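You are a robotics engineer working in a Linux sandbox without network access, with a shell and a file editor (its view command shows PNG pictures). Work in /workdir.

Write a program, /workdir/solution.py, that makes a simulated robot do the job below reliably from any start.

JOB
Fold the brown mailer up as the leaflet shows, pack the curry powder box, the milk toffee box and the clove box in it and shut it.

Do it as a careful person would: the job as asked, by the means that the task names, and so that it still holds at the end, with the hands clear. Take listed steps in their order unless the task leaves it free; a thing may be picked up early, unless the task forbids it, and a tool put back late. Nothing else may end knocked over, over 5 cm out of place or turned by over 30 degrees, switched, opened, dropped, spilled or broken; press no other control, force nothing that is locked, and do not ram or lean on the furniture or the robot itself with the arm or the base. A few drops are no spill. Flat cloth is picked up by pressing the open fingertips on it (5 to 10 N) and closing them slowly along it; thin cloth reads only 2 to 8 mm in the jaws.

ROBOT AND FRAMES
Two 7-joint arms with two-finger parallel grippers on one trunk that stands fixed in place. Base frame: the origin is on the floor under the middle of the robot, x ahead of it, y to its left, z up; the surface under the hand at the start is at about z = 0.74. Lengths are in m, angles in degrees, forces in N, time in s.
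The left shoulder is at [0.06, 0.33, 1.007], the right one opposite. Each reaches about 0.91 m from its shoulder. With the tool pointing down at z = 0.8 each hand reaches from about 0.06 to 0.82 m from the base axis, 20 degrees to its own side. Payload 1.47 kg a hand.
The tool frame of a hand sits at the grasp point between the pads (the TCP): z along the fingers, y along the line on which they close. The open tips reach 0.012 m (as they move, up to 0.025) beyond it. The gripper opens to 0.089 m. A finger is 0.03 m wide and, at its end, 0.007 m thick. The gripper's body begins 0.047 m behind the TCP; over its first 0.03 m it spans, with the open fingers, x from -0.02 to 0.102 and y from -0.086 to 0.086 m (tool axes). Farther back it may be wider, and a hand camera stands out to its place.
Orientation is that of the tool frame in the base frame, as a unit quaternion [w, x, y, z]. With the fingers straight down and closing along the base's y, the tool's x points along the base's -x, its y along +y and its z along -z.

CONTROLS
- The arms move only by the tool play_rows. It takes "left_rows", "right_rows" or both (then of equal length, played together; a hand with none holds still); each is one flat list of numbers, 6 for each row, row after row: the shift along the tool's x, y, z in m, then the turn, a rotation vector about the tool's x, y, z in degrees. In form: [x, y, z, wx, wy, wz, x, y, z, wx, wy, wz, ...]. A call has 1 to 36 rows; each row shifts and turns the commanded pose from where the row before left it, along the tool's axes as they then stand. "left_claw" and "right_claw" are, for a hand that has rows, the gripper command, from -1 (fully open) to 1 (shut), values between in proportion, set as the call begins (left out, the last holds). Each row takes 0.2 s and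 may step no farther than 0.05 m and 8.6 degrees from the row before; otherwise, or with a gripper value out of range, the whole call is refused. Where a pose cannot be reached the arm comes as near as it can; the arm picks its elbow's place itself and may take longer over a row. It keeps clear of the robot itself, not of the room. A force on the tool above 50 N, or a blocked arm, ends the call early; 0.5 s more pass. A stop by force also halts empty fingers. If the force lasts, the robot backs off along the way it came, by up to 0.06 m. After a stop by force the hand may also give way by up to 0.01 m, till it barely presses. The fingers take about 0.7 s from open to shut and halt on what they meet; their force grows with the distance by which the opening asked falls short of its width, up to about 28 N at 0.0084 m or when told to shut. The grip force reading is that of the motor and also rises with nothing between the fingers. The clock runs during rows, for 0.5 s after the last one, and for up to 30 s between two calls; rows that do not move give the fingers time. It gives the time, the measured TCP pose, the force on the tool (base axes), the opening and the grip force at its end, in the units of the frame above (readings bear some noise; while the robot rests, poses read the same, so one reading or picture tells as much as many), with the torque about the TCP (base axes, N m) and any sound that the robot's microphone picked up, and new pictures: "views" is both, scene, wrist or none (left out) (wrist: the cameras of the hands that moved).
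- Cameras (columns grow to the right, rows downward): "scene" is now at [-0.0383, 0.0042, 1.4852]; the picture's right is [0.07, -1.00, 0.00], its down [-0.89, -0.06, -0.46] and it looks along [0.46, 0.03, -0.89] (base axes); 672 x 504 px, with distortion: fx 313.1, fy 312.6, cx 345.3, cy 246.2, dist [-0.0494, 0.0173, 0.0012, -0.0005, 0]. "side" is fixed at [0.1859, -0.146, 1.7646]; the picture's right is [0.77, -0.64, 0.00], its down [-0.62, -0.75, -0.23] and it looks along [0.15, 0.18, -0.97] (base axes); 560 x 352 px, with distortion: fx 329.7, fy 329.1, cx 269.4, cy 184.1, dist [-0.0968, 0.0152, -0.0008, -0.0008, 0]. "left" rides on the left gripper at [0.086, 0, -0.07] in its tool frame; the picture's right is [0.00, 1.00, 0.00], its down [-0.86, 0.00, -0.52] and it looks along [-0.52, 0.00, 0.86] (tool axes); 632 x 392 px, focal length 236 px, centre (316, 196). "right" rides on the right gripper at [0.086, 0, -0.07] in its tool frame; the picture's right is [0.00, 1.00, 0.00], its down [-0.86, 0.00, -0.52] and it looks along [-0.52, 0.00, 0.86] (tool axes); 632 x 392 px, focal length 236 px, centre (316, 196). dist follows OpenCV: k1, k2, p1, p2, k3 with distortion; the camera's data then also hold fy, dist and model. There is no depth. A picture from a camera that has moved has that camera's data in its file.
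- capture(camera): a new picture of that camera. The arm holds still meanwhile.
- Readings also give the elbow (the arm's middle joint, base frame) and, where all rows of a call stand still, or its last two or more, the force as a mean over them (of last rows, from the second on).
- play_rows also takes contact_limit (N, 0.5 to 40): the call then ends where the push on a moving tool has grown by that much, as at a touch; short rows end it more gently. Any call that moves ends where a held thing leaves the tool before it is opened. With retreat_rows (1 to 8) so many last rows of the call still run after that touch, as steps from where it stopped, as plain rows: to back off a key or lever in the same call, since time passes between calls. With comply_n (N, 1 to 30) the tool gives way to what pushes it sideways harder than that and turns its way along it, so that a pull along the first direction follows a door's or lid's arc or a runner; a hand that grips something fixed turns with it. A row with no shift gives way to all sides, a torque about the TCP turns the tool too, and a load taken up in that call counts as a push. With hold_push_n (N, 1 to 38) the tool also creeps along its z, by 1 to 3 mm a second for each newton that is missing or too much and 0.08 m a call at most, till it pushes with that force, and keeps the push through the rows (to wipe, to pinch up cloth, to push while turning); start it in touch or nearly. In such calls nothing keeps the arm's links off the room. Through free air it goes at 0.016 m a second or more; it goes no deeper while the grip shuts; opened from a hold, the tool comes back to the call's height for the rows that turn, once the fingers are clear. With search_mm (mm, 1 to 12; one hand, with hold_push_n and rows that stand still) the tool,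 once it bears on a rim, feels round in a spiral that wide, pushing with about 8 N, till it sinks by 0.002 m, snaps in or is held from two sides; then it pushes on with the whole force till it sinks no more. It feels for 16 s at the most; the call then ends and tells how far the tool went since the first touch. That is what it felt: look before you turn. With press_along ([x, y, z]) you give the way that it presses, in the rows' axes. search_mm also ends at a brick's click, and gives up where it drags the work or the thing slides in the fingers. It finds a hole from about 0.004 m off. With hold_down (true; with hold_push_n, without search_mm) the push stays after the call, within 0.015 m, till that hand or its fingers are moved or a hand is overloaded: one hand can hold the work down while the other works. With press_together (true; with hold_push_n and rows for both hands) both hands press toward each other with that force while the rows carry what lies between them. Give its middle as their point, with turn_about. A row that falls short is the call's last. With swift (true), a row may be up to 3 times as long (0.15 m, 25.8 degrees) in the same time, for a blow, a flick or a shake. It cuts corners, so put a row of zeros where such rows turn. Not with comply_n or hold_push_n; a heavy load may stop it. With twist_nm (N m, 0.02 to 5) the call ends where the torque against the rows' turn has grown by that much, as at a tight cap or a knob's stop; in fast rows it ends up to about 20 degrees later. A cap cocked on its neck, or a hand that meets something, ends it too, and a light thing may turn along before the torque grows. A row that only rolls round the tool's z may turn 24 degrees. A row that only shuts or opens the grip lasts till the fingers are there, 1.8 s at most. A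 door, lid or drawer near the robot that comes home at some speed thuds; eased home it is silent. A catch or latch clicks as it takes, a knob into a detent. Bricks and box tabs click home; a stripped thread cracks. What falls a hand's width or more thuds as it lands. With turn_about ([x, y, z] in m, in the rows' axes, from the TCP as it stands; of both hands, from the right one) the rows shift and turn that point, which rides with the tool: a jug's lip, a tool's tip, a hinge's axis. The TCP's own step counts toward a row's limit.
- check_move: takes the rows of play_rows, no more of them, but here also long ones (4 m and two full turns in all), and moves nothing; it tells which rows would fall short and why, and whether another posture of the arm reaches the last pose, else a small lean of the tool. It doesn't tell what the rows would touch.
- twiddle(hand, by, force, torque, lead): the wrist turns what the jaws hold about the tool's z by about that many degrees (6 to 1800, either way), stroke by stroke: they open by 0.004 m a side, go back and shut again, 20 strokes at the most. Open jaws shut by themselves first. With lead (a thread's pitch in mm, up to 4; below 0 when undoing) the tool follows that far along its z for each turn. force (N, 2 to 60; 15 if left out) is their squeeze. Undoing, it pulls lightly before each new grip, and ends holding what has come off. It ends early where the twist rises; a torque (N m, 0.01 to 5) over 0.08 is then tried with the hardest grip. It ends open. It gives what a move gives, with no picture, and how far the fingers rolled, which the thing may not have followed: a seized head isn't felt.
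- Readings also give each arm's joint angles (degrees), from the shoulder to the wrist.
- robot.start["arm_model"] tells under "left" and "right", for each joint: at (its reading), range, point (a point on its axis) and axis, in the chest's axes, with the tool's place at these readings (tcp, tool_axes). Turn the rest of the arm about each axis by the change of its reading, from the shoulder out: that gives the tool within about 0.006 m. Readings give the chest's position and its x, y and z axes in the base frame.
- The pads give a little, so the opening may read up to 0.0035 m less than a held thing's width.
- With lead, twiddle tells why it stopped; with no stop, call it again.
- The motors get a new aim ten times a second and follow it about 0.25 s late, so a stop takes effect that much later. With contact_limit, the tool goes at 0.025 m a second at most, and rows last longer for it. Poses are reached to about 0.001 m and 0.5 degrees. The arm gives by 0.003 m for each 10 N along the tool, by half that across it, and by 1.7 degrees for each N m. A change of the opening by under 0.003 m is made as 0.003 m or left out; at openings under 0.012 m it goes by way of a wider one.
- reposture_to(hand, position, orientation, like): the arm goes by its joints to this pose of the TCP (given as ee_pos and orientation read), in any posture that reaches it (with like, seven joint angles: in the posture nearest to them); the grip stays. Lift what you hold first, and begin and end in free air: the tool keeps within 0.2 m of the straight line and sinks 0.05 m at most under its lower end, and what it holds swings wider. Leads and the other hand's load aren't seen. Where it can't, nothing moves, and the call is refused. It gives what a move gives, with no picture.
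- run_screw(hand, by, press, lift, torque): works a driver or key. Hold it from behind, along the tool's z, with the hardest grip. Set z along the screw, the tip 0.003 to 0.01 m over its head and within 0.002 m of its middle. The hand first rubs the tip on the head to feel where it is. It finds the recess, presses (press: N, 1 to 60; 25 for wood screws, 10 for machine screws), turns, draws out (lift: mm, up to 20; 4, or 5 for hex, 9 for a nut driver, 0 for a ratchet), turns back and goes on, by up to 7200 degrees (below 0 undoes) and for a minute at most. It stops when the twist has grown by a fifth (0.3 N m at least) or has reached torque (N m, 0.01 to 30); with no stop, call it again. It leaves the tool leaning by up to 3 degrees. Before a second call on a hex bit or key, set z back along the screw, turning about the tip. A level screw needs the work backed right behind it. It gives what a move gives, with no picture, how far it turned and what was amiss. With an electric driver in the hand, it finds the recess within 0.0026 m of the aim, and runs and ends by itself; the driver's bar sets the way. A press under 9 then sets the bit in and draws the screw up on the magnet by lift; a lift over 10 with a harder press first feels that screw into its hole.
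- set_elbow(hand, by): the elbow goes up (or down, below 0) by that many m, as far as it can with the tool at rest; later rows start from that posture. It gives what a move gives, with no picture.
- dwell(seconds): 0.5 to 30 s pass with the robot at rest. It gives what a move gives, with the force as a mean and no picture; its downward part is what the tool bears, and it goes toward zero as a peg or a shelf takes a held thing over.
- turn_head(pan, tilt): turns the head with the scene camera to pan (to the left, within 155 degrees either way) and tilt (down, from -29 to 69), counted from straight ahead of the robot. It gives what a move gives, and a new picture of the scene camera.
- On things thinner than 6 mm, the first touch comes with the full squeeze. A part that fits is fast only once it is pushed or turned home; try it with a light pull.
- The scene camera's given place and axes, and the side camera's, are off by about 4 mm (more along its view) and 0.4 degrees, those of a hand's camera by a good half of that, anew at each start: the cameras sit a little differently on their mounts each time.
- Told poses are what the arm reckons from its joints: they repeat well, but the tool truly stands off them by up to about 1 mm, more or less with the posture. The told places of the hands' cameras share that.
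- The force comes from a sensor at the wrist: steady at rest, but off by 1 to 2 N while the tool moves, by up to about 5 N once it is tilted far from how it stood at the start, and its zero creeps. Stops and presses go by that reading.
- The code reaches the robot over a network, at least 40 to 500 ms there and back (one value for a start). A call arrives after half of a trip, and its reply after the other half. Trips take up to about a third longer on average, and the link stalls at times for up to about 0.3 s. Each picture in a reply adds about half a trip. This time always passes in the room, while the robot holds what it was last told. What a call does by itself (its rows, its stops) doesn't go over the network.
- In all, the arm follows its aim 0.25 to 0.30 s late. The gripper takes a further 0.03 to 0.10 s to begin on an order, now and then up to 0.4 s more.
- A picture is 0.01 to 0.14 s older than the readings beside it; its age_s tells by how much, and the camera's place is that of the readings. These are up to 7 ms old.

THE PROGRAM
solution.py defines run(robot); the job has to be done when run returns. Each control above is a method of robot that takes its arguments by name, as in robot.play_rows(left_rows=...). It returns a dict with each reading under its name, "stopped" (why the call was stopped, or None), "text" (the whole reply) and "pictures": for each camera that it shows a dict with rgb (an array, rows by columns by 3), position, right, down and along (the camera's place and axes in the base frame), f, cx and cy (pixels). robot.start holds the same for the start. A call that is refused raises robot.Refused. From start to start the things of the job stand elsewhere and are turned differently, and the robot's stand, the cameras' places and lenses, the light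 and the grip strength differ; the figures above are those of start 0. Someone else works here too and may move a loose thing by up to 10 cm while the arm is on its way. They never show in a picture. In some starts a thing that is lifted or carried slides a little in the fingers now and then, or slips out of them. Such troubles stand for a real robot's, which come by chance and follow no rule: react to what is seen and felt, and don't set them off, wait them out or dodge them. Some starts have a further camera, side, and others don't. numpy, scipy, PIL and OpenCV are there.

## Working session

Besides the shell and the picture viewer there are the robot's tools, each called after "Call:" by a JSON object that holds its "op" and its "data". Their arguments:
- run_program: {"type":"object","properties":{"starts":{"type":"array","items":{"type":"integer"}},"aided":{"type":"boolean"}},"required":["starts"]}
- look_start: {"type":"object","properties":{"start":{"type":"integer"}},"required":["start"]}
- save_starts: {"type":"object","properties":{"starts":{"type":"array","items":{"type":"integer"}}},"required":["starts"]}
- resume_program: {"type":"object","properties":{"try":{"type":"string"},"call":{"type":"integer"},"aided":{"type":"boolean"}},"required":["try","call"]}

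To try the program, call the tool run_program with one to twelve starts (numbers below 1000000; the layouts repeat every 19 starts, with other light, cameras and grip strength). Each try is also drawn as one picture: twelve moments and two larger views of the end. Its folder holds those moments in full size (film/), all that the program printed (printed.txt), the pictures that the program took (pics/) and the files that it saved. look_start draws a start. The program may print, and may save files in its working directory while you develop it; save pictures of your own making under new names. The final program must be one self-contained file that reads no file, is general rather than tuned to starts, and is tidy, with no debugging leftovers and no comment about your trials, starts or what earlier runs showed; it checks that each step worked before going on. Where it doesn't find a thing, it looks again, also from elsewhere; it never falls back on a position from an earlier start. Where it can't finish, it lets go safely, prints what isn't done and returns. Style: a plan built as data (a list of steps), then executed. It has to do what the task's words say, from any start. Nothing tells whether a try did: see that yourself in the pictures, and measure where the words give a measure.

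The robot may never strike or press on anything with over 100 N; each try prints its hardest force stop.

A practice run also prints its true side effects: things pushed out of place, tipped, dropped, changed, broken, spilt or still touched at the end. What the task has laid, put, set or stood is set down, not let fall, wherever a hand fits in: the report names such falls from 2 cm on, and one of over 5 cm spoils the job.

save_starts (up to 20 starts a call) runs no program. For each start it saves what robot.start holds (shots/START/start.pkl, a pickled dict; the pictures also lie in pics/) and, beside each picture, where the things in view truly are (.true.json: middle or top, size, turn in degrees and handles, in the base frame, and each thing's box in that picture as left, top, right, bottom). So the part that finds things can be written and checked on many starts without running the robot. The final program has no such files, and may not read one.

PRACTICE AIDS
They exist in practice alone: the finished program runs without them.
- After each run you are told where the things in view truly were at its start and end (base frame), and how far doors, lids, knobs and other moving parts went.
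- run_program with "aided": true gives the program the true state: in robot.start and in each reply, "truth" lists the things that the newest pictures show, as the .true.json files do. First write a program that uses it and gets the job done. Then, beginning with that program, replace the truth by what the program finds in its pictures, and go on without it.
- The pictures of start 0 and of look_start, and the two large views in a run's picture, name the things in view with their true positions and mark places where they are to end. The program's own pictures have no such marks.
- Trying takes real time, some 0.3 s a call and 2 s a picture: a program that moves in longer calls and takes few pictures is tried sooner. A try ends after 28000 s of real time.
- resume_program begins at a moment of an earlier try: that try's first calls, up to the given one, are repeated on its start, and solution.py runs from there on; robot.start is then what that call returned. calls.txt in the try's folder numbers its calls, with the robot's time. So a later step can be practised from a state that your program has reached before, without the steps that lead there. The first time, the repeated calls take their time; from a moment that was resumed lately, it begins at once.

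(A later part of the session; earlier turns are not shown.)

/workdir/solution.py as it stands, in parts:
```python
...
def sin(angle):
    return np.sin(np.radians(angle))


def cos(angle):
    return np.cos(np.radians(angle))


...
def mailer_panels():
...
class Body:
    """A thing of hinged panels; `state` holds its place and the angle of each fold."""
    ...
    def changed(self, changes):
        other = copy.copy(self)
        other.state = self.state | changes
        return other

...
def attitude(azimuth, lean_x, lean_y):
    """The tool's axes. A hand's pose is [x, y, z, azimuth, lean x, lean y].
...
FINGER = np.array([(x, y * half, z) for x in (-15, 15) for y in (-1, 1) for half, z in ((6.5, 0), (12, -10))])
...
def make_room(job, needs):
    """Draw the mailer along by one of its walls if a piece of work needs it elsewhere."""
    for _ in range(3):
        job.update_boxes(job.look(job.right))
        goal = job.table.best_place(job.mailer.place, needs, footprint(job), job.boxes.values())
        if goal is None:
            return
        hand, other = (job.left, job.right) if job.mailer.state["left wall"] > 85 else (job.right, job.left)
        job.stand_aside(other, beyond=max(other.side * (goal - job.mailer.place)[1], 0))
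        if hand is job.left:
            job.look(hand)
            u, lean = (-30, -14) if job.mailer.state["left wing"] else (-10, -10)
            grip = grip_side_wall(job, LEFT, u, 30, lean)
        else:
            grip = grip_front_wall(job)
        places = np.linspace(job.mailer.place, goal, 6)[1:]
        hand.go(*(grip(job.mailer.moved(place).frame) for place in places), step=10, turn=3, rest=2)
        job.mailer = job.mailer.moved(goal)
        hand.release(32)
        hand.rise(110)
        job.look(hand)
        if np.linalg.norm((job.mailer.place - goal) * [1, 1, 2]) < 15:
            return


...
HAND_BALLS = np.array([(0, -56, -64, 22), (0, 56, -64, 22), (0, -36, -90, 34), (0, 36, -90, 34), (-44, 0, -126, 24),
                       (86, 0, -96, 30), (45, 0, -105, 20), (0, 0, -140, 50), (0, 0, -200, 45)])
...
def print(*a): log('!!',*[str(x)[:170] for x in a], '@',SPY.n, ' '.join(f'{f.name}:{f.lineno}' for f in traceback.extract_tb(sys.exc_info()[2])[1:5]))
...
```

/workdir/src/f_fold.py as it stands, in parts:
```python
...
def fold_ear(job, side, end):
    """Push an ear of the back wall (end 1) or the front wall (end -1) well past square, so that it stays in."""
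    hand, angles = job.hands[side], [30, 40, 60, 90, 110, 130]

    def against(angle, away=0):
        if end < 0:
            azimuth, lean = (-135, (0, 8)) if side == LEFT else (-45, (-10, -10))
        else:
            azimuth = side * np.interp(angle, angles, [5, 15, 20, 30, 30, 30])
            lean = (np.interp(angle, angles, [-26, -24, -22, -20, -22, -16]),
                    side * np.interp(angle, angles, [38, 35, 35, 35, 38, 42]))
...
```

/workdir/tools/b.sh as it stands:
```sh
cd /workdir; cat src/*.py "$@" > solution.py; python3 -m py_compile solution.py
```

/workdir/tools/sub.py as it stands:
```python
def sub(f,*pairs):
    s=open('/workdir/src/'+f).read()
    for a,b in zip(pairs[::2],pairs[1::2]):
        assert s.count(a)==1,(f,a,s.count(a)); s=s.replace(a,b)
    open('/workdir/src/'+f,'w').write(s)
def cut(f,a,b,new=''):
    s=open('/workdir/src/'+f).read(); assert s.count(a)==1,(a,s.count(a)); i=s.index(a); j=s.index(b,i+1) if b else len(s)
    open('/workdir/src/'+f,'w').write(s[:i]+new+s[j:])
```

```bash
cd /workdir && cat src/a_geometry.py | sed -n 1,156p
```

```text
"""Fold a card mailer, pack three small boxes in it and shut it.

Lengths are in mm and angles in degrees. The mailer's frame lies under the middle of its floor:
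u points to the lid, v to the left and z up from the table. A side is +1 (left) or -1 (right).
"""
import contextlib
import copy
from collections import namedtuple

import cv2
import numpy as np
from scipy import ndimage
from scipy.spatial.transform import Rotation

LEFT, RIGHT = 1, -1
SIDE_NAME = {LEFT: "left", RIGHT: "right"}


class Snag(Exception):
    """A step met something that it did not expect."""


# ---------------------------------------------------------------- geometry

def sin(angle):
    return np.sin(np.radians(angle))


def cos(angle):
    return np.cos(np.radians(angle))


def about_z(angle):
    return np.array([[cos(angle), -sin(angle), 0], [sin(angle), cos(angle), 0], [0, 0, 1]])


def wrapped(angle, period=360):
    return (angle + period / 2) % period - period / 2


class Frame:
    """Level axes on the table."""

    def __init__(self, x, y, z, yaw):
        self.origin, self.yaw, self.axes = np.array([x, y, z], float), yaw, about_z(yaw)

    def turned(self, angle):
        return Frame(*self.origin, self.yaw + angle)

    def to_base(self, points):
        return self.origin + np.asarray(points, float) @ self.axes.T

    def from_base(self, points):
        return (np.asarray(points, float) - self.origin) @ self.axes


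# A flat piece hinged on its parent at `hinge`; the outline's first axis points away from the hinge.
Panel = namedtuple("Panel", "parent hinge heading outline")


def mirrored(half):
    return half + [(a, -b) for a, b in reversed(half)]


def mailer_panels():
    panels = {
        "floor": Panel(None, (0, 0), 0, mirrored([(-56.5, 95.8), (56.5, 95.8)])),
        "front wall": Panel("floor", (-56.5, 0), 180, mirrored([(0, 92.4), (60.5, 92.4), (60.5, 10), (52, 4)])),
        "back wall": Panel("floor", (56.5, 0), 0, mirrored([(0, 92.4), (60.9, 92.4)])),
        "lid": Panel("back wall", (60.9, 0), 0, mirrored([(0, 84.4), (109.6, 84.4)])),
        "flap": Panel("lid", (109.6, 0), 0, mirrored([(0, 80), (35, 80), (45, 77), (51.5, 70), (54, 61)])),
    }
    ear = [(0, 2.5), (52, 2.5), (52, 42), (27, 56), (0, 58)]
    wing = [(0, 2), (10, 5), (20, 10), (30, 18), (40, 30), (52, 51), (52, 84), (0, 102)]
    lining = mirrored([(0, 53), (58, 50.5), (58, 40), (60.5, 38), (60.5, 21), (58, 19)])
    for side, name in SIDE_NAME.items():
        for part, parent, sign, offset, outline in (("back ear", "back wall", side, 92.4, ear),
                                                    ("front ear", "front wall", -side, 92.4, ear),
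                                                    ("wing", "lid", side, 84.4, wing)):
            panels[f"{name} {part}"] = Panel(parent, (0, sign * offset), 90 * sign,
                                             [(a, -sign * b) for a, b in outline])
        panels[f"{name} wall"] = Panel("floor", (0, side * 95.8), 90 * side, mirrored([(0, 58), (60.9, 58)]))
        panels[f"{name} ridge"] = Panel(f"{name} wall", (60.9, 0), 0, mirrored([(0, 53.5), (7, 53.5)]))
        panels[f"{name} lining"] = Panel(f"{name} ridge", (7, 0), 0, lining)
    return panels


class Body:
    """A thing of hinged panels; `state` holds its place and the angle of each fold."""

    def __init__(self, panels, thickness, z):
        self.panels, self.thickness = panels, thickness
        self.state = dict.fromkeys(panels, 0.0) | {"x": 0.0, "y": 0.0, "z": z, "yaw": 0.0}
        rim = []
        for index, panel in enumerate(panels.values()):
            corners = np.array(panel.outline, float)
            for a, b in zip(corners, np.roll(corners, -1, 0)):
                length = np.linalg.norm(b - a)
                count = int(length / 4)
                rim += [[index, *(a + (b - a) * (k + 0.5) / count), *((b - a) / length)] for k in range(count)]
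        self.rim = np.array(rim)

    def changed(self, changes):
        other = copy.copy(self)
        other.state = self.state | changes
        return other

    @property
    def place(self):
        return np.array([self.state[key] for key in ("x", "y", "yaw")])

    def moved(self, place):
        return self.changed(dict(zip(("x", "y", "yaw"), place)))

    @property
    def frame(self):
        return Frame(*(self.state[key] for key in ("x", "y", "z", "yaw")))

    def placements(self):
        """The axes and the origin of each panel's middle plane, in the base frame."""
        frame, placed = self.frame, {}
        for name, panel in self.panels.items():
            axes, origin = placed[panel.parent] if panel.parent else (
                frame.axes, frame.to_base([0, 0, self.thickness / 2]))
            c, s = cos(self.state[name]), sin(self.state[name])
            placed[name] = (axes @ about_z(panel.heading) @ [[c, 0, -s], [0, 1, 0], [s, 0, c]],
                            origin + axes[:, :2] @ panel.hinge)
        return placed

    def corners(self):
        """The corners of both faces of each panel."""
        return {name: np.concatenate([origin + self.panels[name].outline @ axes[:, :2].T
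                                      + axes[:, 2] * face * self.thickness for face in (-0.5, 0.5)])
                for name, (axes, origin) in self.placements().items()}

    def above(self, height):
        """The panels that reach higher than this."""
        return [name for name, corners in self.corners().items() if corners[:, 2].max() > self.state["z"] + height]

    def family(self, names):
        """These panels and all that hang on them."""
        members = []
        for name, panel in self.panels.items():
            if name in names or panel.parent in members:
                members.append(name)
        return members

    def rim_points(self, picks, face, ahead=0):
        """Points on the panels' edges; face is -0.5 for the underside and 0.5 for the top."""
        axes, origins = (np.array(part) for part in zip(*self.placements().values()))
        rim = self.rim[picks]
        panel = rim[:, 0].astype(int)
        local = np.column_stack([rim[:, 1:3] + ahead * rim[:, 3:], np.ones(len(rim)) * face * self.thickness])
        return origins[panel] + np.einsum("nij,nj->ni", axes[panel], local)
```

```bash
cd /workdir && sh tools/b.sh && cat > /tmp/e1.py <<'E'
import sys; sys.path.insert(0,'/workdir')
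from solution import *
np.set_printoptions(suppress=True,precision=0,linewidth=200)
M=Body(mailer_panels(),2.9,0)
angles=[30,40,60,90,110,130]
class H: pass
def against(angle,away=0,side=1,end=1):
    azimuth = side * np.interp(angle, angles, [5, 15, 20, 30, 30, 30])
    lean = (np.interp(angle, angles, [-26, -24, -22, -20, -22, -16]), side * np.interp(angle, angles, [38, 35, 35, 35, 38, 42]))
    corners = FINGER @ attitude(azimuth, *lean).T
    along = np.array([-end * sin(angle), side * cos(angle), 0]); normal = np.array([end * cos(angle), side * sin(angle), 0])
    corner = corners[np.argmin(corners @ normal)]
    out = np.interp(angle, [60, 80], [45, 41])
    place = ([end * 57.5, side * 92.4, 7 - corners[:, 2].min()] + along * (out - 0.7 * corner @ along) + normal * (1.5 + away - corner @ normal))
    return place,attitude(azimuth,*lean)
for B in (79,84,88):
    m=M.changed({'back wall':B,'front wall':84}); 
    c=m.corners()['left wing']; print(B,'wing',c[:8].tolist() and np.round(c[:8]).tolist())
for a,aw in ((-12,6),(0,0),(15,0),(30,0),(45,0),(60,0),(90,0)):
    p,ax=against(a,aw); print(a,p,'balls',(p+HAND_BALLS[:4,:3]@ax.T).tolist() and np.round(p+HAND_BALLS[:,:3]@ax.T).tolist()[:7])
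E
python3 /tmp/e1.py; for s in 19 20 21 22 24 25 26 29 30 33 35 37; do echo -n "$s: "; grep -A12 "^== 4" runs/061_start$s/log.txt | grep ">>" | head -1 | sed 's/.*sup//' ; grep "fold_ear l" runs/061_start$s/log.txt | sed -n 3p | cut -c1-120; done
```

```text
79 wing [[70.0, 84.0, 63.0], [70.0, 94.0, 66.0], [71.0, 104.0, 71.0], [73.0, 114.0, 79.0], [75.0, 124.0, 90.0], [79.0, 136.0, 111.0], [86.0, 136.0, 143.0], [89.0, 84.0, 161.0]]
84 wing [[65.0, 84.0, 64.0], [65.0, 94.0, 67.0], [65.0, 104.0, 72.0], [66.0, 114.0, 80.0], [67.0, 124.0, 92.0], [70.0, 136.0, 113.0], [73.0, 136.0, 145.0], [75.0, 84.0, 163.0]]
88 wing [[60.0, 84.0, 64.0], [60.0, 94.0, 67.0], [60.0, 104.0, 72.0], [61.0, 114.0, 80.0], [61.0, 124.0, 92.0], [62.0, 136.0, 113.0], [63.0, 136.0, 146.0], [64.0, 84.0, 164.0]]
-12 [ 92. 125.  16.] balls [[69.0, 207.0, 26.0], [62.0, 120.0, 96.0], [57.0, 207.0, 56.0], [53.0, 151.0, 101.0], [0.0, 191.0, 88.0], [131.0, 200.0, 113.0], [90.0, 197.0, 105.0]]
0 [ 77. 142.  16.] balls [[55.0, 223.0, 26.0], [48.0, 137.0, 96.0], [43.0, 223.0, 56.0], [39.0, 168.0, 101.0], [-14.0, 208.0, 88.0], [117.0, 217.0, 113.0], [76.0, 214.0, 105.0]]
15 [ 66. 142.  16.] balls [[43.0, 224.0, 26.0], [36.0, 137.0, 96.0], [32.0, 224.0, 56.0], [27.0, 168.0, 101.0], [-25.0, 208.0, 88.0], [105.0, 218.0, 113.0], [64.0, 214.0, 105.0]]
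30 [ 54. 140.  16.] balls [[32.0, 221.0, 26.0], [25.0, 134.0, 96.0], [20.0, 221.0, 56.0], [15.0, 165.0, 101.0], [-37.0, 205.0, 88.0], [94.0, 215.0, 113.0], [53.0, 211.0, 105.0]]
45 [ 41. 135.  14.] balls [[10.0, 213.0, 26.0], [25.0, 128.0, 97.0], [3.0, 212.0, 58.0], [13.0, 158.0, 104.0], [-46.0, 190.0, 99.0], [84.0, 218.0, 103.0], [43.0, 209.0, 101.0]]
60 [ 30. 128.  13.] balls [[-4.0, 204.0, 25.0], [20.0, 122.0, 97.0], [-9.0, 204.0, 58.0], [6.0, 151.0, 104.0], [-54.0, 181.0, 102.0], [75.0, 214.0, 97.0], [34.0, 204.0, 98.0]]
90 [ 24. 106.  11.] balls [[-18.0, 179.0, 24.0], [25.0, 105.0, 96.0], [-19.0, 180.0, 57.0], [9.0, 132.0, 103.0], [-55.0, 154.0, 107.0], [68.0, 203.0, 84.0], [29.0, 187.0, 91.0]]
19:  0.99 [0.2 0.3 0.1] lBE=-7 lFE=-10 rBE=78 rFE=80 T=1
201 fold_ear l[91.6 125.4 16.8] F[1.1 -0.5 -0.5] (23)  
20:  0.95 [0.2 0.4 0.1] lBE=-7 lFE=-5 rBE=78 rFE=81 T=1
196 fold_ear l[92. 126.3 17. ] F[1.3 0.7 0. ] (24)  
21:  0.97 [0.2 0.4 0.1] lBE=-8 lFE=-7 rBE=76 rFE=82 T=1
186 fold_ear l[90.8 124.7 16.1] F[1. 0.4 0.4] (24)  
22:  0.97 [0.2 0.4 0.1] lBE=-8 lFE=-5 rBE=76 rFE=80 T=1
198 fold_ear l[91.3 125.1 16.6] F[1.9 0.8 4. ] (24)  
24:  0.96 [0.2 0.3 0.1] lBE=-9 lFE=-5 rBE=78 rFE=80 T=1
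182 fold_ear l[92.1 126.6 17.1] F[-0.3 -0.5 -0.6] (24)  
25:  0.86 [0.2 0.4 0.1] lBE=-7 lFE=-5 rBE=78 rFE=80 T=1
186 fold_ear l[91.7 126. 16.8] F[-0.9 0.5 0. ] (25)  
26:  0.97 [0.2 0.4 0.1] lBE=-8 lFE=-7 rBE=77 rFE=81 T=1
192 fold_ear l[103.5 144.9 23.4] F[8.6 24.1 15.4] ERR[14 17 7 1 -2 -1] J[114 -52 -119 144 -21 -4 -2] (25)  
29: 30:  0.88 [0.2 0.4 0.1] lBE=-7 rBE=78 rFE=80 T=1
197 fold_ear l[90.9 125.2 16. ] F[0.5 1.3 0.3] (25)  
33:  0.78 [0.2 0.4 0.1] lBE=-8 rBE=76 rFE=79 T=1
199 fold_ear l[98.9 145.7 24.1] F[9.5 21.3 12.4] ERR[10 18 8 1 -2 -1] J[76 -66 -110 142 -38 28 -12] (25)  
35:  0.94 [0.2 0.3 0.1] lBE=-8 lFE=-7 rBE=75 rFE=81 T=1
223 fold_ear l[91.1 125.6 16.7] F[0.6 0.4 0.7] (24)  
37:  0.96 [0.2 0.4 0.1] lBE=-9 lFE=-8 rBE=76 rFE=80 T=1
179 fold_ear l[90.9 126.2 17.1] F[0.2 -0.8 -0.5] (24)  
```

```bash
cd /workdir && cat > /tmp/e1.py <<'E'
import sys; sys.path.insert(0,'/workdir')
from solution import *
np.set_printoptions(suppress=True,precision=0,linewidth=200)
angles=[-12,0,40,60,90,110,130]
def against(angle,away=0,az0=5,lx=-26,ly=38,side=1,end=1):
    azimuth = side * np.interp(angle, angles, [az0,5, 15, 20, 30, 30, 30])
    lean = (np.interp(angle, angles, [lx,-26, -24, -22, -20, -22, -16]), side * np.interp(angle, angles, [ly,38, 35, 35, 35, 38, 42]))
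    corners = FINGER @ attitude(azimuth, *lean).T
    along = np.array([-end * sin(angle), side * cos(angle), 0]); normal = np.array([end * cos(angle), side * sin(angle), 0])
    corner = corners[np.argmin(corners @ normal)]
    out = np.interp(angle, [60, 80], [45, 41])
    place = ([end * 57.5, side * 92.4, 7 - corners[:, 2].min()] + along * (out - 0.7 * corner @ along) + normal * (1.5 + away - corner @ normal))
    return place,attitude(azimuth,*lean),corner
for az0,lx,ly in ((5,-26,38),(-15,-26,38),(-15,-32,36),(5,-36,34),(-10,-34,34)):
  for a,aw in ((-12,6),):
    p,ax,c=against(a,aw,az0,lx,ly); print((az0,lx,ly),p,p+c,'balls',np.round(p+HAND_BALLS[:,:3]@ax.T).astype(int).tolist()[:7])
E
python3 /tmp/e1.py
```

```text
(5, -26, 38) [ 92. 125.  16.] [ 75. 137.  10.] balls [[69, 207, 26], [62, 120, 96], [57, 207, 56], [53, 151, 101], [0, 191, 88], [131, 200, 113], [90, 197, 105]]
(-15, -26, 38) [ 95. 135.  18.] [ 74. 133.  23.] balls [[90, 218, 36], [48, 129, 89], [72, 218, 64], [45, 160, 98], [7, 213, 82], [128, 187, 132], [90, 195, 116]]
(-15, -32, 36) [ 95. 136.  19.] [ 74. 133.  21.] balls [[85, 218, 39], [42, 125, 85], [64, 216, 64], [37, 156, 94], [-2, 209, 76], [115, 185, 137], [78, 192, 117]]
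(5, -36, 34) [ 91. 126.  18.] [ 75. 137.  10.] balls [[62, 205, 28], [50, 113, 92], [45, 202, 56], [38, 143, 97], [-15, 181, 78], [109, 197, 124], [70, 192, 109]]
(-10, -34, 34) [ 94. 137.  19.] [ 74. 132.  22.] balls [[78, 219, 38], [44, 123, 86], [58, 215, 64], [36, 154, 94], [-7, 203, 76], [112, 189, 135], [75, 193, 116]]
```

```bash
cd /workdir && python3 - <<'E'
exec(open('tools/sub.py').read())
sub('f_fold.py','angles = job.hands[side], [30, 40, 60, 90, 110, 130]','angles = job.hands[side], [-12, 0, 30, 40, 60, 90, 110, 130]',
 'np.interp(angle, angles, [5, 15, 20, 30, 30, 30])','np.interp(angle, angles, [-15, 5, 5, 15, 20, 30, 30, 30])',
 '[-26, -24, -22, -20, -22, -16]','[-32, -26, -26, -24, -22, -20, -22, -16]',
 '[38, 35, 35, 35, 38, 42]','[36, 38, 38, 35, 35, 35, 38, 42]')
E
sh tools/b.sh dev/hook.py dev/drive.py; grep -n "angles, \[" solution.py | head
```

```text
1086:        lift_edge(lever, y, length, [angles[0] - 0.5, *angles], np.interp(angles, [14, 30], [3, 4.5]))
1090:    hand.go(*map(under_edge, angles, np.interp(angles, [65, 85], [below, 14])), step=6, rest=3)
1112:            azimuth = side * np.interp(angle, angles, [-15, 5, 5, 15, 20, 30, 30, 30])
1113:            lean = (np.interp(angle, angles, [-32, -26, -26, -24, -22, -20, -22, -16]),
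1114:                    side * np.interp(angle, angles, [36, 38, 38, 35, 35, 35, 38, 42]))
```

Call:
{"op": "run_program", "data": {"starts": [26,29,23,27,28,31,32,34,36,38,39,40], "aided": true}}

```text
start 26: the program ran to its end; ended at 1474 s after 643 calls; force stops 0; side effects: none; picture: runs/063_start26/film.png
truly, at the start (base frame, m): brown mailer middle [0.323, 0.091, 0.741], turned -88.0 degrees; curry powder box middle [0.294, -0.197, 0.75], turned -86.0 degrees; brown mailer inside top [0.327, 0.092, 0.743], turned -88.0 degrees; milk toffee box middle [0.381, -0.247, 0.749], turned 159.0 degrees; clove box middle [0.592, -0.242, 0.749], turned 134.0 degrees; cup lid middle [0.617, -0.4, 0.746], turned 90.0 degrees; cup lid middle [0.535, -0.422, 0.746], turned 90.0 degrees; brown mailer lid middle [0.495, 0.098, 0.741], turned to -0.0 degrees (shut 90.0, open 0.0); brown mailer back wall middle [0.41, 0.095, 0.741], turned to -0.0 degrees (shut 90.0, open 0.0); brown mailer right lid wing middle [0.5, -0.009, 0.741], turned to 0.0 degrees (shut 90.0, open 0.0); brown mailer right back ear middle [0.413, -0.023, 0.741], turned to 0.0 degrees (shut 90.0, open 0.0); brown mailer tuck flap middle [0.577, 0.101, 0.741], turned to -0.0 degrees (shut 90.0, open 0.0); brown mailer left lid wing middle [0.492, 0.205, 0.741], turned to 0.0 degrees (shut 90.0, open 0.0); cup lid middle [0.531, -0.504, 0.746], turned 90.0 degrees; brown mailer left back ear middle [0.404, 0.212, 0.741], turned to 0.0 degrees (shut 90.0, open 0.0); brown mailer right outer wall middle [0.328, -0.035, 0.741], turned to -0.0 degrees (shut 90.0, open 0.0)
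truly, at the end (base frame, m): brown mailer middle [0.395, 0.095, 0.741], turned -88.0 degrees; curry powder box middle [0.39, 0.156, 0.753], turned 0.0 degrees; brown mailer inside top [0.399, 0.095, 0.743], turned -88.0 degrees; milk toffee box middle [0.391, 0.032, 0.752], turned -175.0 degrees; clove box middle [0.392, 0.094, 0.752], turned -178.0 degrees; brown mailer right lid wing middle [0.395, 0.01, 0.816], turned to 90.5 degrees (shut 90.0, open 0.0); brown mailer left lid wing middle [0.389, 0.18, 0.816], turned to 88.3 degrees (shut 90.0, open 0.0); brown mailer tuck flap middle [0.336, 0.092, 0.854], turned to 60.6 degrees (shut 90.0, open 0.0); brown mailer right wall top middle [0.398, 0.002, 0.803], turned to 82.7 degrees (shut 90.0, open 0.0); brown mailer left wall top middle [0.391, 0.187, 0.803], turned to 84.3 degrees (shut 90.0, open 0.0); brown mailer lid middle [0.405, 0.095, 0.834], turned to 53.8 degrees (shut 90.0, open 0.0); brown mailer right outer wall middle [0.398, -0.001, 0.772], turned to 89.6 degrees (shut 90.0, open 0.0); brown mailer right inner wall middle [0.398, 0.006, 0.773], turned to 96.5 degrees (shut 90.0, open 0.0); brown mailer right front ear middle [0.367, 0.001, 0.77], turned to 89.5 degrees (shut 90.0, open 0.0); brown mailer left outer wall middle [0.391, 0.191, 0.772], turned to 89.6 degrees (shut 90.0, open 0.0); brown mailer left inner wall middle [0.392, 0.183, 0.773], turned to 94.9 degrees (shut 90.0, open 0.0)
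truly, parts that move: brown mailer lid turns from 90 (shut) to 0 (open) degrees: -0 at the start, -0.7 to 86.6 on the way, 53.8 at the end; brown mailer back wall turns from 90 (shut) to 0 (open) degrees: -0 at the start, -0 to 146.9 on the way, 91.2 at the end; brown mailer right lid wing turns from 90 (shut) to 0 (open) degrees: 0 at the start, 0 to 155.3 on the way, 90.5 at the end; brown mailer right back ear turns from 90 (shut) to 0 (open) degrees: 0 at the start, -24.4 to 133.7 on the way, 89.5 at the end; brown mailer tuck flap turns from 90 (shut) to 0 (open) degrees: -0 at the start, -0.4 to 105.2 on the way, 60.6 at the end; brown mailer left lid wing turns from 90 (shut) to 0 (open) degrees: 0 at the start, -0.3 to 150.1 on the way, 88.3 at the end; brown mailer left back ear turns from 90 (shut) to 0 (open) degrees: 0 at the start, -24.4 to 132.6 on the way, 89.5 at the end; brown mailer right outer wall turns from 90 (shut) to 0 (open) degrees: -0 at the start, -2.4 to 90.4 on the way, 89.6 at the end

start 29: the program ran to its end; ended at 1355 s after 664 calls; force stops 0; side effects: none; picture: runs/063_start29/film.png
truly, at the start (base frame, m): brown mailer middle [0.397, 0.142, 0.741], turned -60.0 degrees; curry powder box middle [0.383, -0.155, 0.75], turned 84.0 degrees; brown mailer inside top [0.4, 0.144, 0.743], turned -60.0 degrees; milk toffee box middle [0.517, -0.117, 0.749], turned 173.0 degrees; clove box middle [0.527, -0.213, 0.749], turned -154.0 degrees; brown mailer back wall middle [0.473, 0.186, 0.741], turned to -0.0 degrees (shut 90.0, open 0.0); brown mailer right back ear middle [0.53, 0.083, 0.741], turned to 0.0 degrees (shut 90.0, open 0.0); brown mailer right outer wall middle [0.46, 0.033, 0.741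], turned to -0.0 degrees (shut 90.0, open 0.0); brown mailer front wall middle [0.322, 0.099, 0.741], turned to 0.0 degrees (shut 90.0, open 0.0); brown mailer right inner wall middle [0.494, -0.026, 0.741], turned to 0.0 degrees (shut 90.0, open 0.0); brown mailer right wall top middle [0.477, 0.003, 0.741], turned to 0.0 degrees (shut 90.0, open 0.0); brown mailer lid middle [0.546, 0.228, 0.741], turned to -0.0 degrees (shut 90.0, open 0.0); cup lid middle [0.535, -0.372, 0.746], turned 90.0 degrees; brown mailer right front ear middle [0.381, -0.002, 0.741], turned to -0.0 degrees (shut 90.0, open 0.0); brown mailer right lid wing middle [0.6, 0.136, 0.741], turned to 0.0 degrees (shut 90.0, open 0.0); brown mailer left back ear middle [0.413, 0.287, 0.741], turned to 0.0 degrees (shut 90.0, open 0.0)
truly, at the end (base frame, m): brown mailer middle [0.379, 0.116, 0.741], turned -92.0 degrees; curry powder box middle [0.385, 0.18, 0.753], turned 176.0 degrees; brown mailer inside top [0.383, 0.116, 0.743], turned -92.0 degrees; milk toffee box middle [0.379, 0.051, 0.752], turned 178.0 degrees; clove box middle [0.377, 0.114, 0.752], turned -2.0 degrees; brown mailer left lid wing middle [0.382, 0.2, 0.822], turned to 90.0 degrees (shut 90.0, open 0.0); brown mailer right lid wing middle [0.374, 0.031, 0.822], turned to 88.2 degrees (shut 90.0, open 0.0); brown mailer tuck flap middle [0.327, 0.118, 0.865], turned to 62.6 degrees (shut 90.0, open 0.0); brown mailer left wall top middle [0.383, 0.208, 0.803], turned to 84.3 degrees (shut 90.0, open 0.0); brown mailer right wall top middle [0.375, 0.023, 0.803], turned to 83.9 degrees (shut 90.0, open 0.0); brown mailer lid middle [0.393, 0.115, 0.839], turned to 47.7 degrees (shut 90.0, open 0.0); brown mailer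 left outer wall middle [0.384, 0.212, 0.772], turned to 89.6 degrees (shut 90.0, open 0.0); brown mailer left inner wall middle [0.383, 0.205, 0.773], turned to 95.0 degrees (shut 90.0, open 0.0); brown mailer left front ear middle [0.352, 0.21, 0.771], turned to 89.5 degrees (shut 90.0, open 0.0); brown mailer right outer wall middle [0.375, 0.02, 0.772], turned to 89.6 degrees (shut 90.0, open 0.0); brown mailer right inner wall middle [0.376, 0.027, 0.773], turned to 95.4 degrees (shut 90.0, open 0.0)
truly, parts that move: brown mailer back wall turns from 90 (shut) to 0 (open) degrees: -0 at the start, -0.1 to 146.6 on the way, 91.2 at the end; brown mailer right back ear turns from 90 (shut) to 0 (open) degrees: 0 at the start, -23.5 to 132.2 on the way, 89.5 at the end; brown mailer right outer wall turns from 90 (shut) to 0 (open) degrees: -0 at the start, -1.8 to 90.4 on the way, 89.6 at the end; brown mailer front wall turns from 90 (shut) to 0 (open) degrees: 0 at the start, 0 to 142.9 on the way, 89.5 at the end; brown mailer right inner wall turns from 90 (shut) to 0 (open) degrees: 0 at the start, 0 to 106.5 on the way, 95.4 at the end; brown mailer right wall top turns from 90 (shut) to 0 (open) degrees: 0 at the start, -1.2 to 98.6 on the way, 83.9 at the end; brown mailer lid turns from 90 (shut) to 0 (open) degrees: -0 at the start, -1 to 78.1 on the way, 47.7 at the end; brown mailer right front ear turns from 90 (shut) to 0 (open) degrees: -0 at the start, -18 to 137.4 on the way, 89.5 at the end

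start 23: the program ran to its end; ended at 1311 s after 569 calls; force stops 0; side effects: none; picture: runs/063_start23/film.png
truly, at the start (base frame, m): brown mailer middle [0.438, 0.212, 0.741], turned -113.0 degrees; curry powder box middle [0.377, -0.115, 0.75], turned -113.0 degrees; brown mailer inside top [0.442, 0.21, 0.743], turned -113.0 degrees; milk toffee box middle [0.469, -0.125, 0.749], turned -71.0 degrees; clove box middle [0.556, -0.093, 0.749], turned 137.0 degrees; brown mailer front wall middle [0.358, 0.245, 0.741], turned to 0.0 degrees (shut 90.0, open 0.0); brown mailer left front ear middle [0.404, 0.353, 0.741], turned to -0.0 degrees (shut 90.0, open 0.0); brown mailer left outer wall middle [0.487, 0.328, 0.741], turned to -0.0 degrees (shut 90.0, open 0.0); brown mailer right front ear middle [0.314, 0.136, 0.741], turned to -0.0 degrees (shut 90.0, open 0.0); brown mailer back wall middle [0.518, 0.178, 0.741], turned to -0.0 degrees (shut 90.0, open 0.0); brown mailer right outer wall middle [0.389, 0.095, 0.741], turned to -0.0 degrees (shut 90.0, open 0.0); brown mailer right inner wall middle [0.363, 0.033, 0.741], turned to 0.0 degrees (shut 90.0, open 0.0); brown mailer left wall top middle [0.5, 0.36, 0.741], turned to 0.0 degrees (shut 90.0, open 0.0); brown mailer left back ear middle [0.562, 0.287, 0.741], turned to 0.0 degrees (shut 90.0, open 0.0); brown mailer right wall top middle [0.376, 0.064, 0.741], turned to 0.0 degrees (shut 90.0, open 0.0); brown mailer right back ear middle [0.472, 0.07, 0.741], turned to 0.0 degrees (shut 90.0, open 0.0)
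truly, at the end (base frame, m): brown mailer middle [0.399, 0.166, 0.741], turned -90.0 degrees; curry powder box middle [0.403, 0.224, 0.753], turned -1.0 degrees; brown mailer inside top [0.403, 0.166, 0.743], turned -90.0 degrees; milk toffee box middle [0.4, 0.108, 0.752], turned 2.0 degrees; clove box middle [0.399, 0.166, 0.752], turned 179.0 degrees; brown mailer left wall top middle [0.4, 0.259, 0.803], turned to 85.0 degrees (shut 90.0, open 0.0); brown mailer right wall top middle [0.399, 0.074, 0.803], turned to 82.6 degrees (shut 90.0, open 0.0); brown mailer left lid wing middle [0.401, 0.251, 0.778], turned to 90.2 degrees (shut 90.0, open 0.0); brown mailer right lid wing middle [0.399, 0.081, 0.778], turned to 89.0 degrees (shut 90.0, open 0.0); brown mailer left outer wall middle [0.4, 0.262, 0.772], turned to 89.6 degrees (shut 90.0, open 0.0); brown mailer right outer wall middle [0.399, 0.07, 0.772], turned to 89.6 degrees (shut 90.0, open 0.0); brown mailer left inner wall middle [0.4, 0.255, 0.773], turned to 94.3 degrees (shut 90.0, open 0.0); brown mailer right inner wall middle [0.399, 0.077, 0.773], turned to 96.7 degrees (shut 90.0, open 0.0); brown mailer left front ear middle [0.368, 0.259, 0.771], turned to 89.5 degrees (shut 90.0, open 0.0); brown mailer right front ear middle [0.367, 0.074, 0.771], turned to 89.5 degrees (shut 90.0, open 0.0); brown mailer left back ear middle [0.431, 0.259, 0.77], turned to 89.5 degrees (shut 90.0, open 0.0)
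truly, parts that move: brown mailer front wall turns from 90 (shut) to 0 (open) degrees: 0 at the start, 0 to 141.8 on the way, 89.2 at the end; brown mailer left front ear turns from 90 (shut) to 0 (open) degrees: -0 at the start, -14.3 to 136.4 on the way, 89.5 at the end; brown mailer left outer wall turns from 90 (shut) to 0 (open) degrees: -0 at the start, -0 to 90.4 on the way, 89.6 at the end; brown mailer right front ear turns from 90 (shut) to 0 (open) degrees: -0 at the start, -14.3 to 137.1 on the way, 89.5 at the end; brown mailer back wall turns from 90 (shut) to 0 (open) degrees: -0 at the start, -0.1 to 147.2 on the way, 91.2 at the end; brown mailer right outer wall turns from 90 (shut) to 0 (open) degrees: -0 at the start, -2.1 to 90.4 on the way, 89.6 at the end; brown mailer right inner wall turns from 90 (shut) to 0 (open) degrees: 0 at the start, 0 to 109.9 on the way, 96.7 at the end; brown mailer left wall top turns from 90 (shut) to 0 (open) degrees: 0 at the start, 0 to 99.2 on the way, 85 at the end

start 27: the program ran to its end; ended at 1431 s after 669 calls; force stops 0; side effects: none; picture: runs/063_start27/film.png
truly, at the start (base frame, m): brown mailer middle [0.331, 0.185, 0.741], turned -84.0 degrees; curry powder box middle [0.589, -0.056, 0.75], turned -118.0 degrees; brown mailer inside top [0.335, 0.186, 0.743], turned -84.0 degrees; milk toffee box middle [0.368, -0.068, 0.749], turned -158.0 degrees; clove box middle [0.468, -0.082, 0.749], turned 108.0 degrees; brown mailer left lid wing middle [0.493, 0.309, 0.741], turned to 0.0 degrees (shut 90.0, open 0.0); brown mailer lid middle [0.503, 0.202, 0.741], turned to -0.0 degrees (shut 90.0, open 0.0); brown mailer back wall middle [0.418, 0.194, 0.741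], turned to -0.0 degrees (shut 90.0, open 0.0); brown mailer left back ear middle [0.405, 0.31, 0.741], turned to 0.0 degrees (shut 90.0, open 0.0); brown mailer tuck flap middle [0.584, 0.21, 0.741], turned to -0.0 degrees (shut 90.0, open 0.0); brown mailer left outer wall middle [0.319, 0.311, 0.741], turned to -0.0 degrees (shut 90.0, open 0.0); brown mailer right lid wing middle [0.514, 0.096, 0.741], turned to 0.0 degrees (shut 90.0, open 0.0); brown mailer left wall top middle [0.316, 0.345, 0.741], turned to 0.0 degrees (shut 90.0, open 0.0); brown mailer right back ear middle [0.428, 0.077, 0.741], turned to 0.0 degrees (shut 90.0, open 0.0); brown mailer left inner wall middle [0.312, 0.378, 0.741], turned to 0.0 degrees (shut 90.0, open 0.0); brown mailer right inner wall middle [0.35, -0.007, 0.741], turned to 0.0 degrees (shut 90.0, open 0.0)
truly, at the end (base frame, m): brown mailer middle [0.409, 0.193, 0.741], turned -82.0 degrees; curry powder box middle [0.4, 0.249, 0.753], turned 8.0 degrees; brown mailer inside top [0.413, 0.194, 0.743], turned -82.0 degrees; milk toffee box middle [0.419, 0.132, 0.752], turned -171.0 degrees; clove box middle [0.407, 0.19, 0.752], turned -172.0 degrees; brown mailer right wall top middle [0.422, 0.101, 0.803], turned to 84.8 degrees (shut 90.0, open 0.0); brown mailer left wall top middle [0.396, 0.285, 0.803], turned to 84.4 degrees (shut 90.0, open 0.0); brown mailer right lid wing middle [0.422, 0.109, 0.778], turned to 89.0 degrees (shut 90.0, open 0.0); brown mailer left lid wing middle [0.398, 0.277, 0.778], turned to 90.3 degrees (shut 90.0, open 0.0); brown mailer right outer wall middle [0.423, 0.098, 0.772], turned to 89.6 degrees (shut 90.0, open 0.0); brown mailer right inner wall middle [0.422, 0.105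, 0.773], turned to 94.5 degrees (shut 90.0, open 0.0); brown mailer right front ear middle [0.39, 0.097, 0.771], turned to 89.5 degrees (shut 90.0, open 0.0); brown mailer left outer wall middle [0.395, 0.288, 0.772], turned to 89.6 degrees (shut 90.0, open 0.0); brown mailer left inner wall middle [0.396, 0.281, 0.773], turned to 94.9 degrees (shut 90.0, open 0.0); brown mailer left front ear middle [0.364, 0.28, 0.771], turned to 89.5 degrees (shut 90.0, open 0.0); brown mailer right back ear middle [0.453, 0.106, 0.77], turned to 89.5 degrees (shut 90.0, open 0.0)
truly, parts that move: brown mailer left lid wing turns from 90 (shut) to 0 (open) degrees: 0 at the start, 0 to 153.9 on the way, 90.3 at the end; brown mailer lid turns from 90 (shut) to 0 (open) degrees: -0 at the start, -1.1 to 91.2 on the way, 91.2 at the end; brown mailer back wall turns from 90 (shut) to 0 (open) degrees: -0 at the start, -0 to 145 on the way, 91.2 at the end; brown mailer left back ear turns from 90 (shut) to 0 (open) degrees: 0 at the start, -19.5 to 134.7 on the way, 89.5 at the end; brown mailer tuck flap turns from 90 (shut) to 0 (open) degrees: -0 at the start, -0 to 115.7 on the way, 88.3 at the end; brown mailer left outer wall turns from 90 (shut) to 0 (open) degrees: -0 at the start, -0 to 90.4 on the way, 89.6 at the end; brown mailer right lid wing turns from 90 (shut) to 0 (open) degrees: 0 at the start, 0 to 151.7 on the way, 89 at the end; brown mailer left wall top turns from 90 (shut) to 0 (open) degrees: 0 at the start, 0 to 99.1 on the way, 84.4 at the end

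start 28: the program ran to its end; ended at 1201 s after 592 calls; force stops 0; side effects: none; picture: runs/063_start28/film.png
truly, at the start (base frame, m): brown mailer middle [0.337, 0.163, 0.741], turned -98.0 degrees; curry powder box middle [0.524, -0.062, 0.75], turned 18.0 degrees; brown mailer inside top [0.341, 0.162, 0.743], turned -98.0 degrees; milk toffee box middle [0.406, -0.136, 0.749], turned 9.0 degrees; clove box middle [0.547, -0.166, 0.749], turned -154.0 degrees; brown mailer left back ear middle [0.437, 0.268, 0.741], turned to 0.0 degrees (shut 90.0, open 0.0); brown mailer back wall middle [0.423, 0.151, 0.741], turned to -0.0 degrees (shut 90.0, open 0.0); brown mailer left outer wall middle [0.354, 0.288, 0.741], turned to -0.0 degrees (shut 90.0, open 0.0); brown mailer left wall top middle [0.358, 0.322, 0.741], turned to 0.0 degrees (shut 90.0, open 0.0); brown mailer left lid wing middle [0.523, 0.245, 0.741], turned to 0.0 degrees (shut 90.0, open 0.0); cup lid middle [0.485, -0.322, 0.746], turned 90.0 degrees; brown mailer lid middle [0.508, 0.14, 0.741], turned to -0.0 degrees (shut 90.0, open 0.0); brown mailer left inner wall middle [0.363, 0.355, 0.741], turned to 0.0 degrees (shut 90.0, open 0.0); brown mailer left front ear middle [0.268, 0.291, 0.741], turned to -0.0 degrees (shut 90.0, open 0.0); brown mailer front wall middle [0.251, 0.174, 0.741], turned to 0.0 degrees (shut 90.0, open 0.0); cup lid middle [0.567, -0.3, 0.746], turned 90.0 degrees
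truly, at the end (base frame, m): brown mailer middle [0.408, 0.152, 0.741], turned -78.0 degrees; curry powder box middle [0.4, 0.208, 0.753], turned 12.0 degrees; brown mailer inside top [0.412, 0.153, 0.743], turned -78.0 degrees; milk toffee box middle [0.425, 0.094, 0.752], turned 16.0 degrees; clove box middle [0.411, 0.151, 0.752], turned 12.0 degrees; brown mailer right wall top middle [0.428, 0.061, 0.803], turned to 81.6 degrees (shut 90.0, open 0.0); brown mailer left wall top middle [0.388, 0.242, 0.803], turned to 86.6 degrees (shut 90.0, open 0.0); brown mailer left lid wing middle [0.39, 0.234, 0.778], turned to 91.0 degrees (shut 90.0, open 0.0); brown mailer right lid wing middle [0.427, 0.069, 0.778], turned to 89.0 degrees (shut 90.0, open 0.0); brown mailer left outer wall middle [0.387, 0.246, 0.772], turned to 89.6 degrees (shut 90.0, open 0.0); brown mailer right outer wall middle [0.429, 0.058, 0.772], turned to 89.6 degrees (shut 90.0, open 0.0); brown mailer left front ear middle [0.357, 0.235, 0.771], turned to 89.5 degrees (shut 90.0, open 0.0); brown mailer right inner wall middle [0.427, 0.065, 0.774], turned to 97.7 degrees (shut 90.0, open 0.0); brown mailer left inner wall middle [0.389, 0.239, 0.773], turned to 92.7 degrees (shut 90.0, open 0.0); brown mailer right front ear middle [0.397, 0.054, 0.771], turned to 89.5 degrees (shut 90.0, open 0.0); brown mailer right back ear middle [0.458, 0.068, 0.77], turned to 89.5 degrees (shut 90.0, open 0.0)
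truly, parts that move: brown mailer left back ear turns from 90 (shut) to 0 (open) degrees: 0 at the start, -22 to 135 on the way, 89.5 at the end; brown mailer back wall turns from 90 (shut) to 0 (open) degrees: -0 at the start, -0 to 146.1 on the way, 91.2 at the end; brown mailer left outer wall turns from 90 (shut) to 0 (open) degrees: -0 at the start, -0 to 90.4 on the way, 89.6 at the end; brown mailer left wall top turns from 90 (shut) to 0 (open) degrees: 0 at the start, 0 to 99.2 on the way, 86.6 at the end; brown mailer left lid wing turns from 90 (shut) to 0 (open) degrees: 0 at the start, 0 to 155.5 on the way, 91 at the end; brown mailer lid turns from 90 (shut) to 0 (open) degrees: -0 at the start, -1.1 to 91.2 on the way, 91.2 at the end; brown mailer left inner wall turns from 90 (shut) to 0 (open) degrees: 0 at the start, 0 to 110.3 on the way, 92.7 at the end; brown mailer left front ear turns from 90 (shut) to 0 (open) degrees: -0 at the start, -19 to 138.2 on the way, 89.5 at the end

start 31: the program ran to its end; ended at 1162 s after 564 calls; force stops 0; side effects: none; picture: runs/063_start31/film.png
truly, at the start (base frame, m): brown mailer middle [0.327, 0.093, 0.741], turned -85.0 degrees; curry powder box middle [0.603, -0.201, 0.75], turned 54.0 degrees; brown mailer inside top [0.331, 0.093, 0.743], turned -85.0 degrees; milk toffee box middle [0.497, -0.158, 0.749], turned 41.0 degrees; clove box middle [0.366, -0.199, 0.749], turned 42.0 degrees; brown mailer back wall middle [0.414, 0.101, 0.741], turned to -0.0 degrees (shut 90.0, open 0.0); brown mailer left back ear middle [0.402, 0.218, 0.741], turned to 0.0 degrees (shut 90.0, open 0.0); brown mailer left lid wing middle [0.49, 0.215, 0.741], turned to 0.0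 degrees (shut 90.0, open 0.0); brown mailer lid middle [0.499, 0.109, 0.741], turned to -0.0 degrees (shut 90.0, open 0.0); brown mailer left outer wall middle [0.315, 0.219, 0.741], turned to -0.0 degrees (shut 90.0, open 0.0); brown mailer tuck flap middle [0.58, 0.117, 0.741], turned to -0.0 degrees (shut 90.0, open 0.0); brown mailer left wall top middle [0.312, 0.252, 0.741], turned to 0.0 degrees (shut 90.0, open 0.0); brown mailer right inner wall middle [0.345, -0.1, 0.741], turned to 0.0 degrees (shut 90.0, open 0.0); brown mailer right lid wing middle [0.51, 0.002, 0.741], turned to 0.0 degrees (shut 90.0, open 0.0); brown mailer right back ear middle [0.424, -0.016, 0.741], turned to 0.0 degrees (shut 90.0, open 0.0); brown mailer left inner wall middle [0.309, 0.286, 0.741], turned to 0.0 degrees (shut 90.0, open 0.0)
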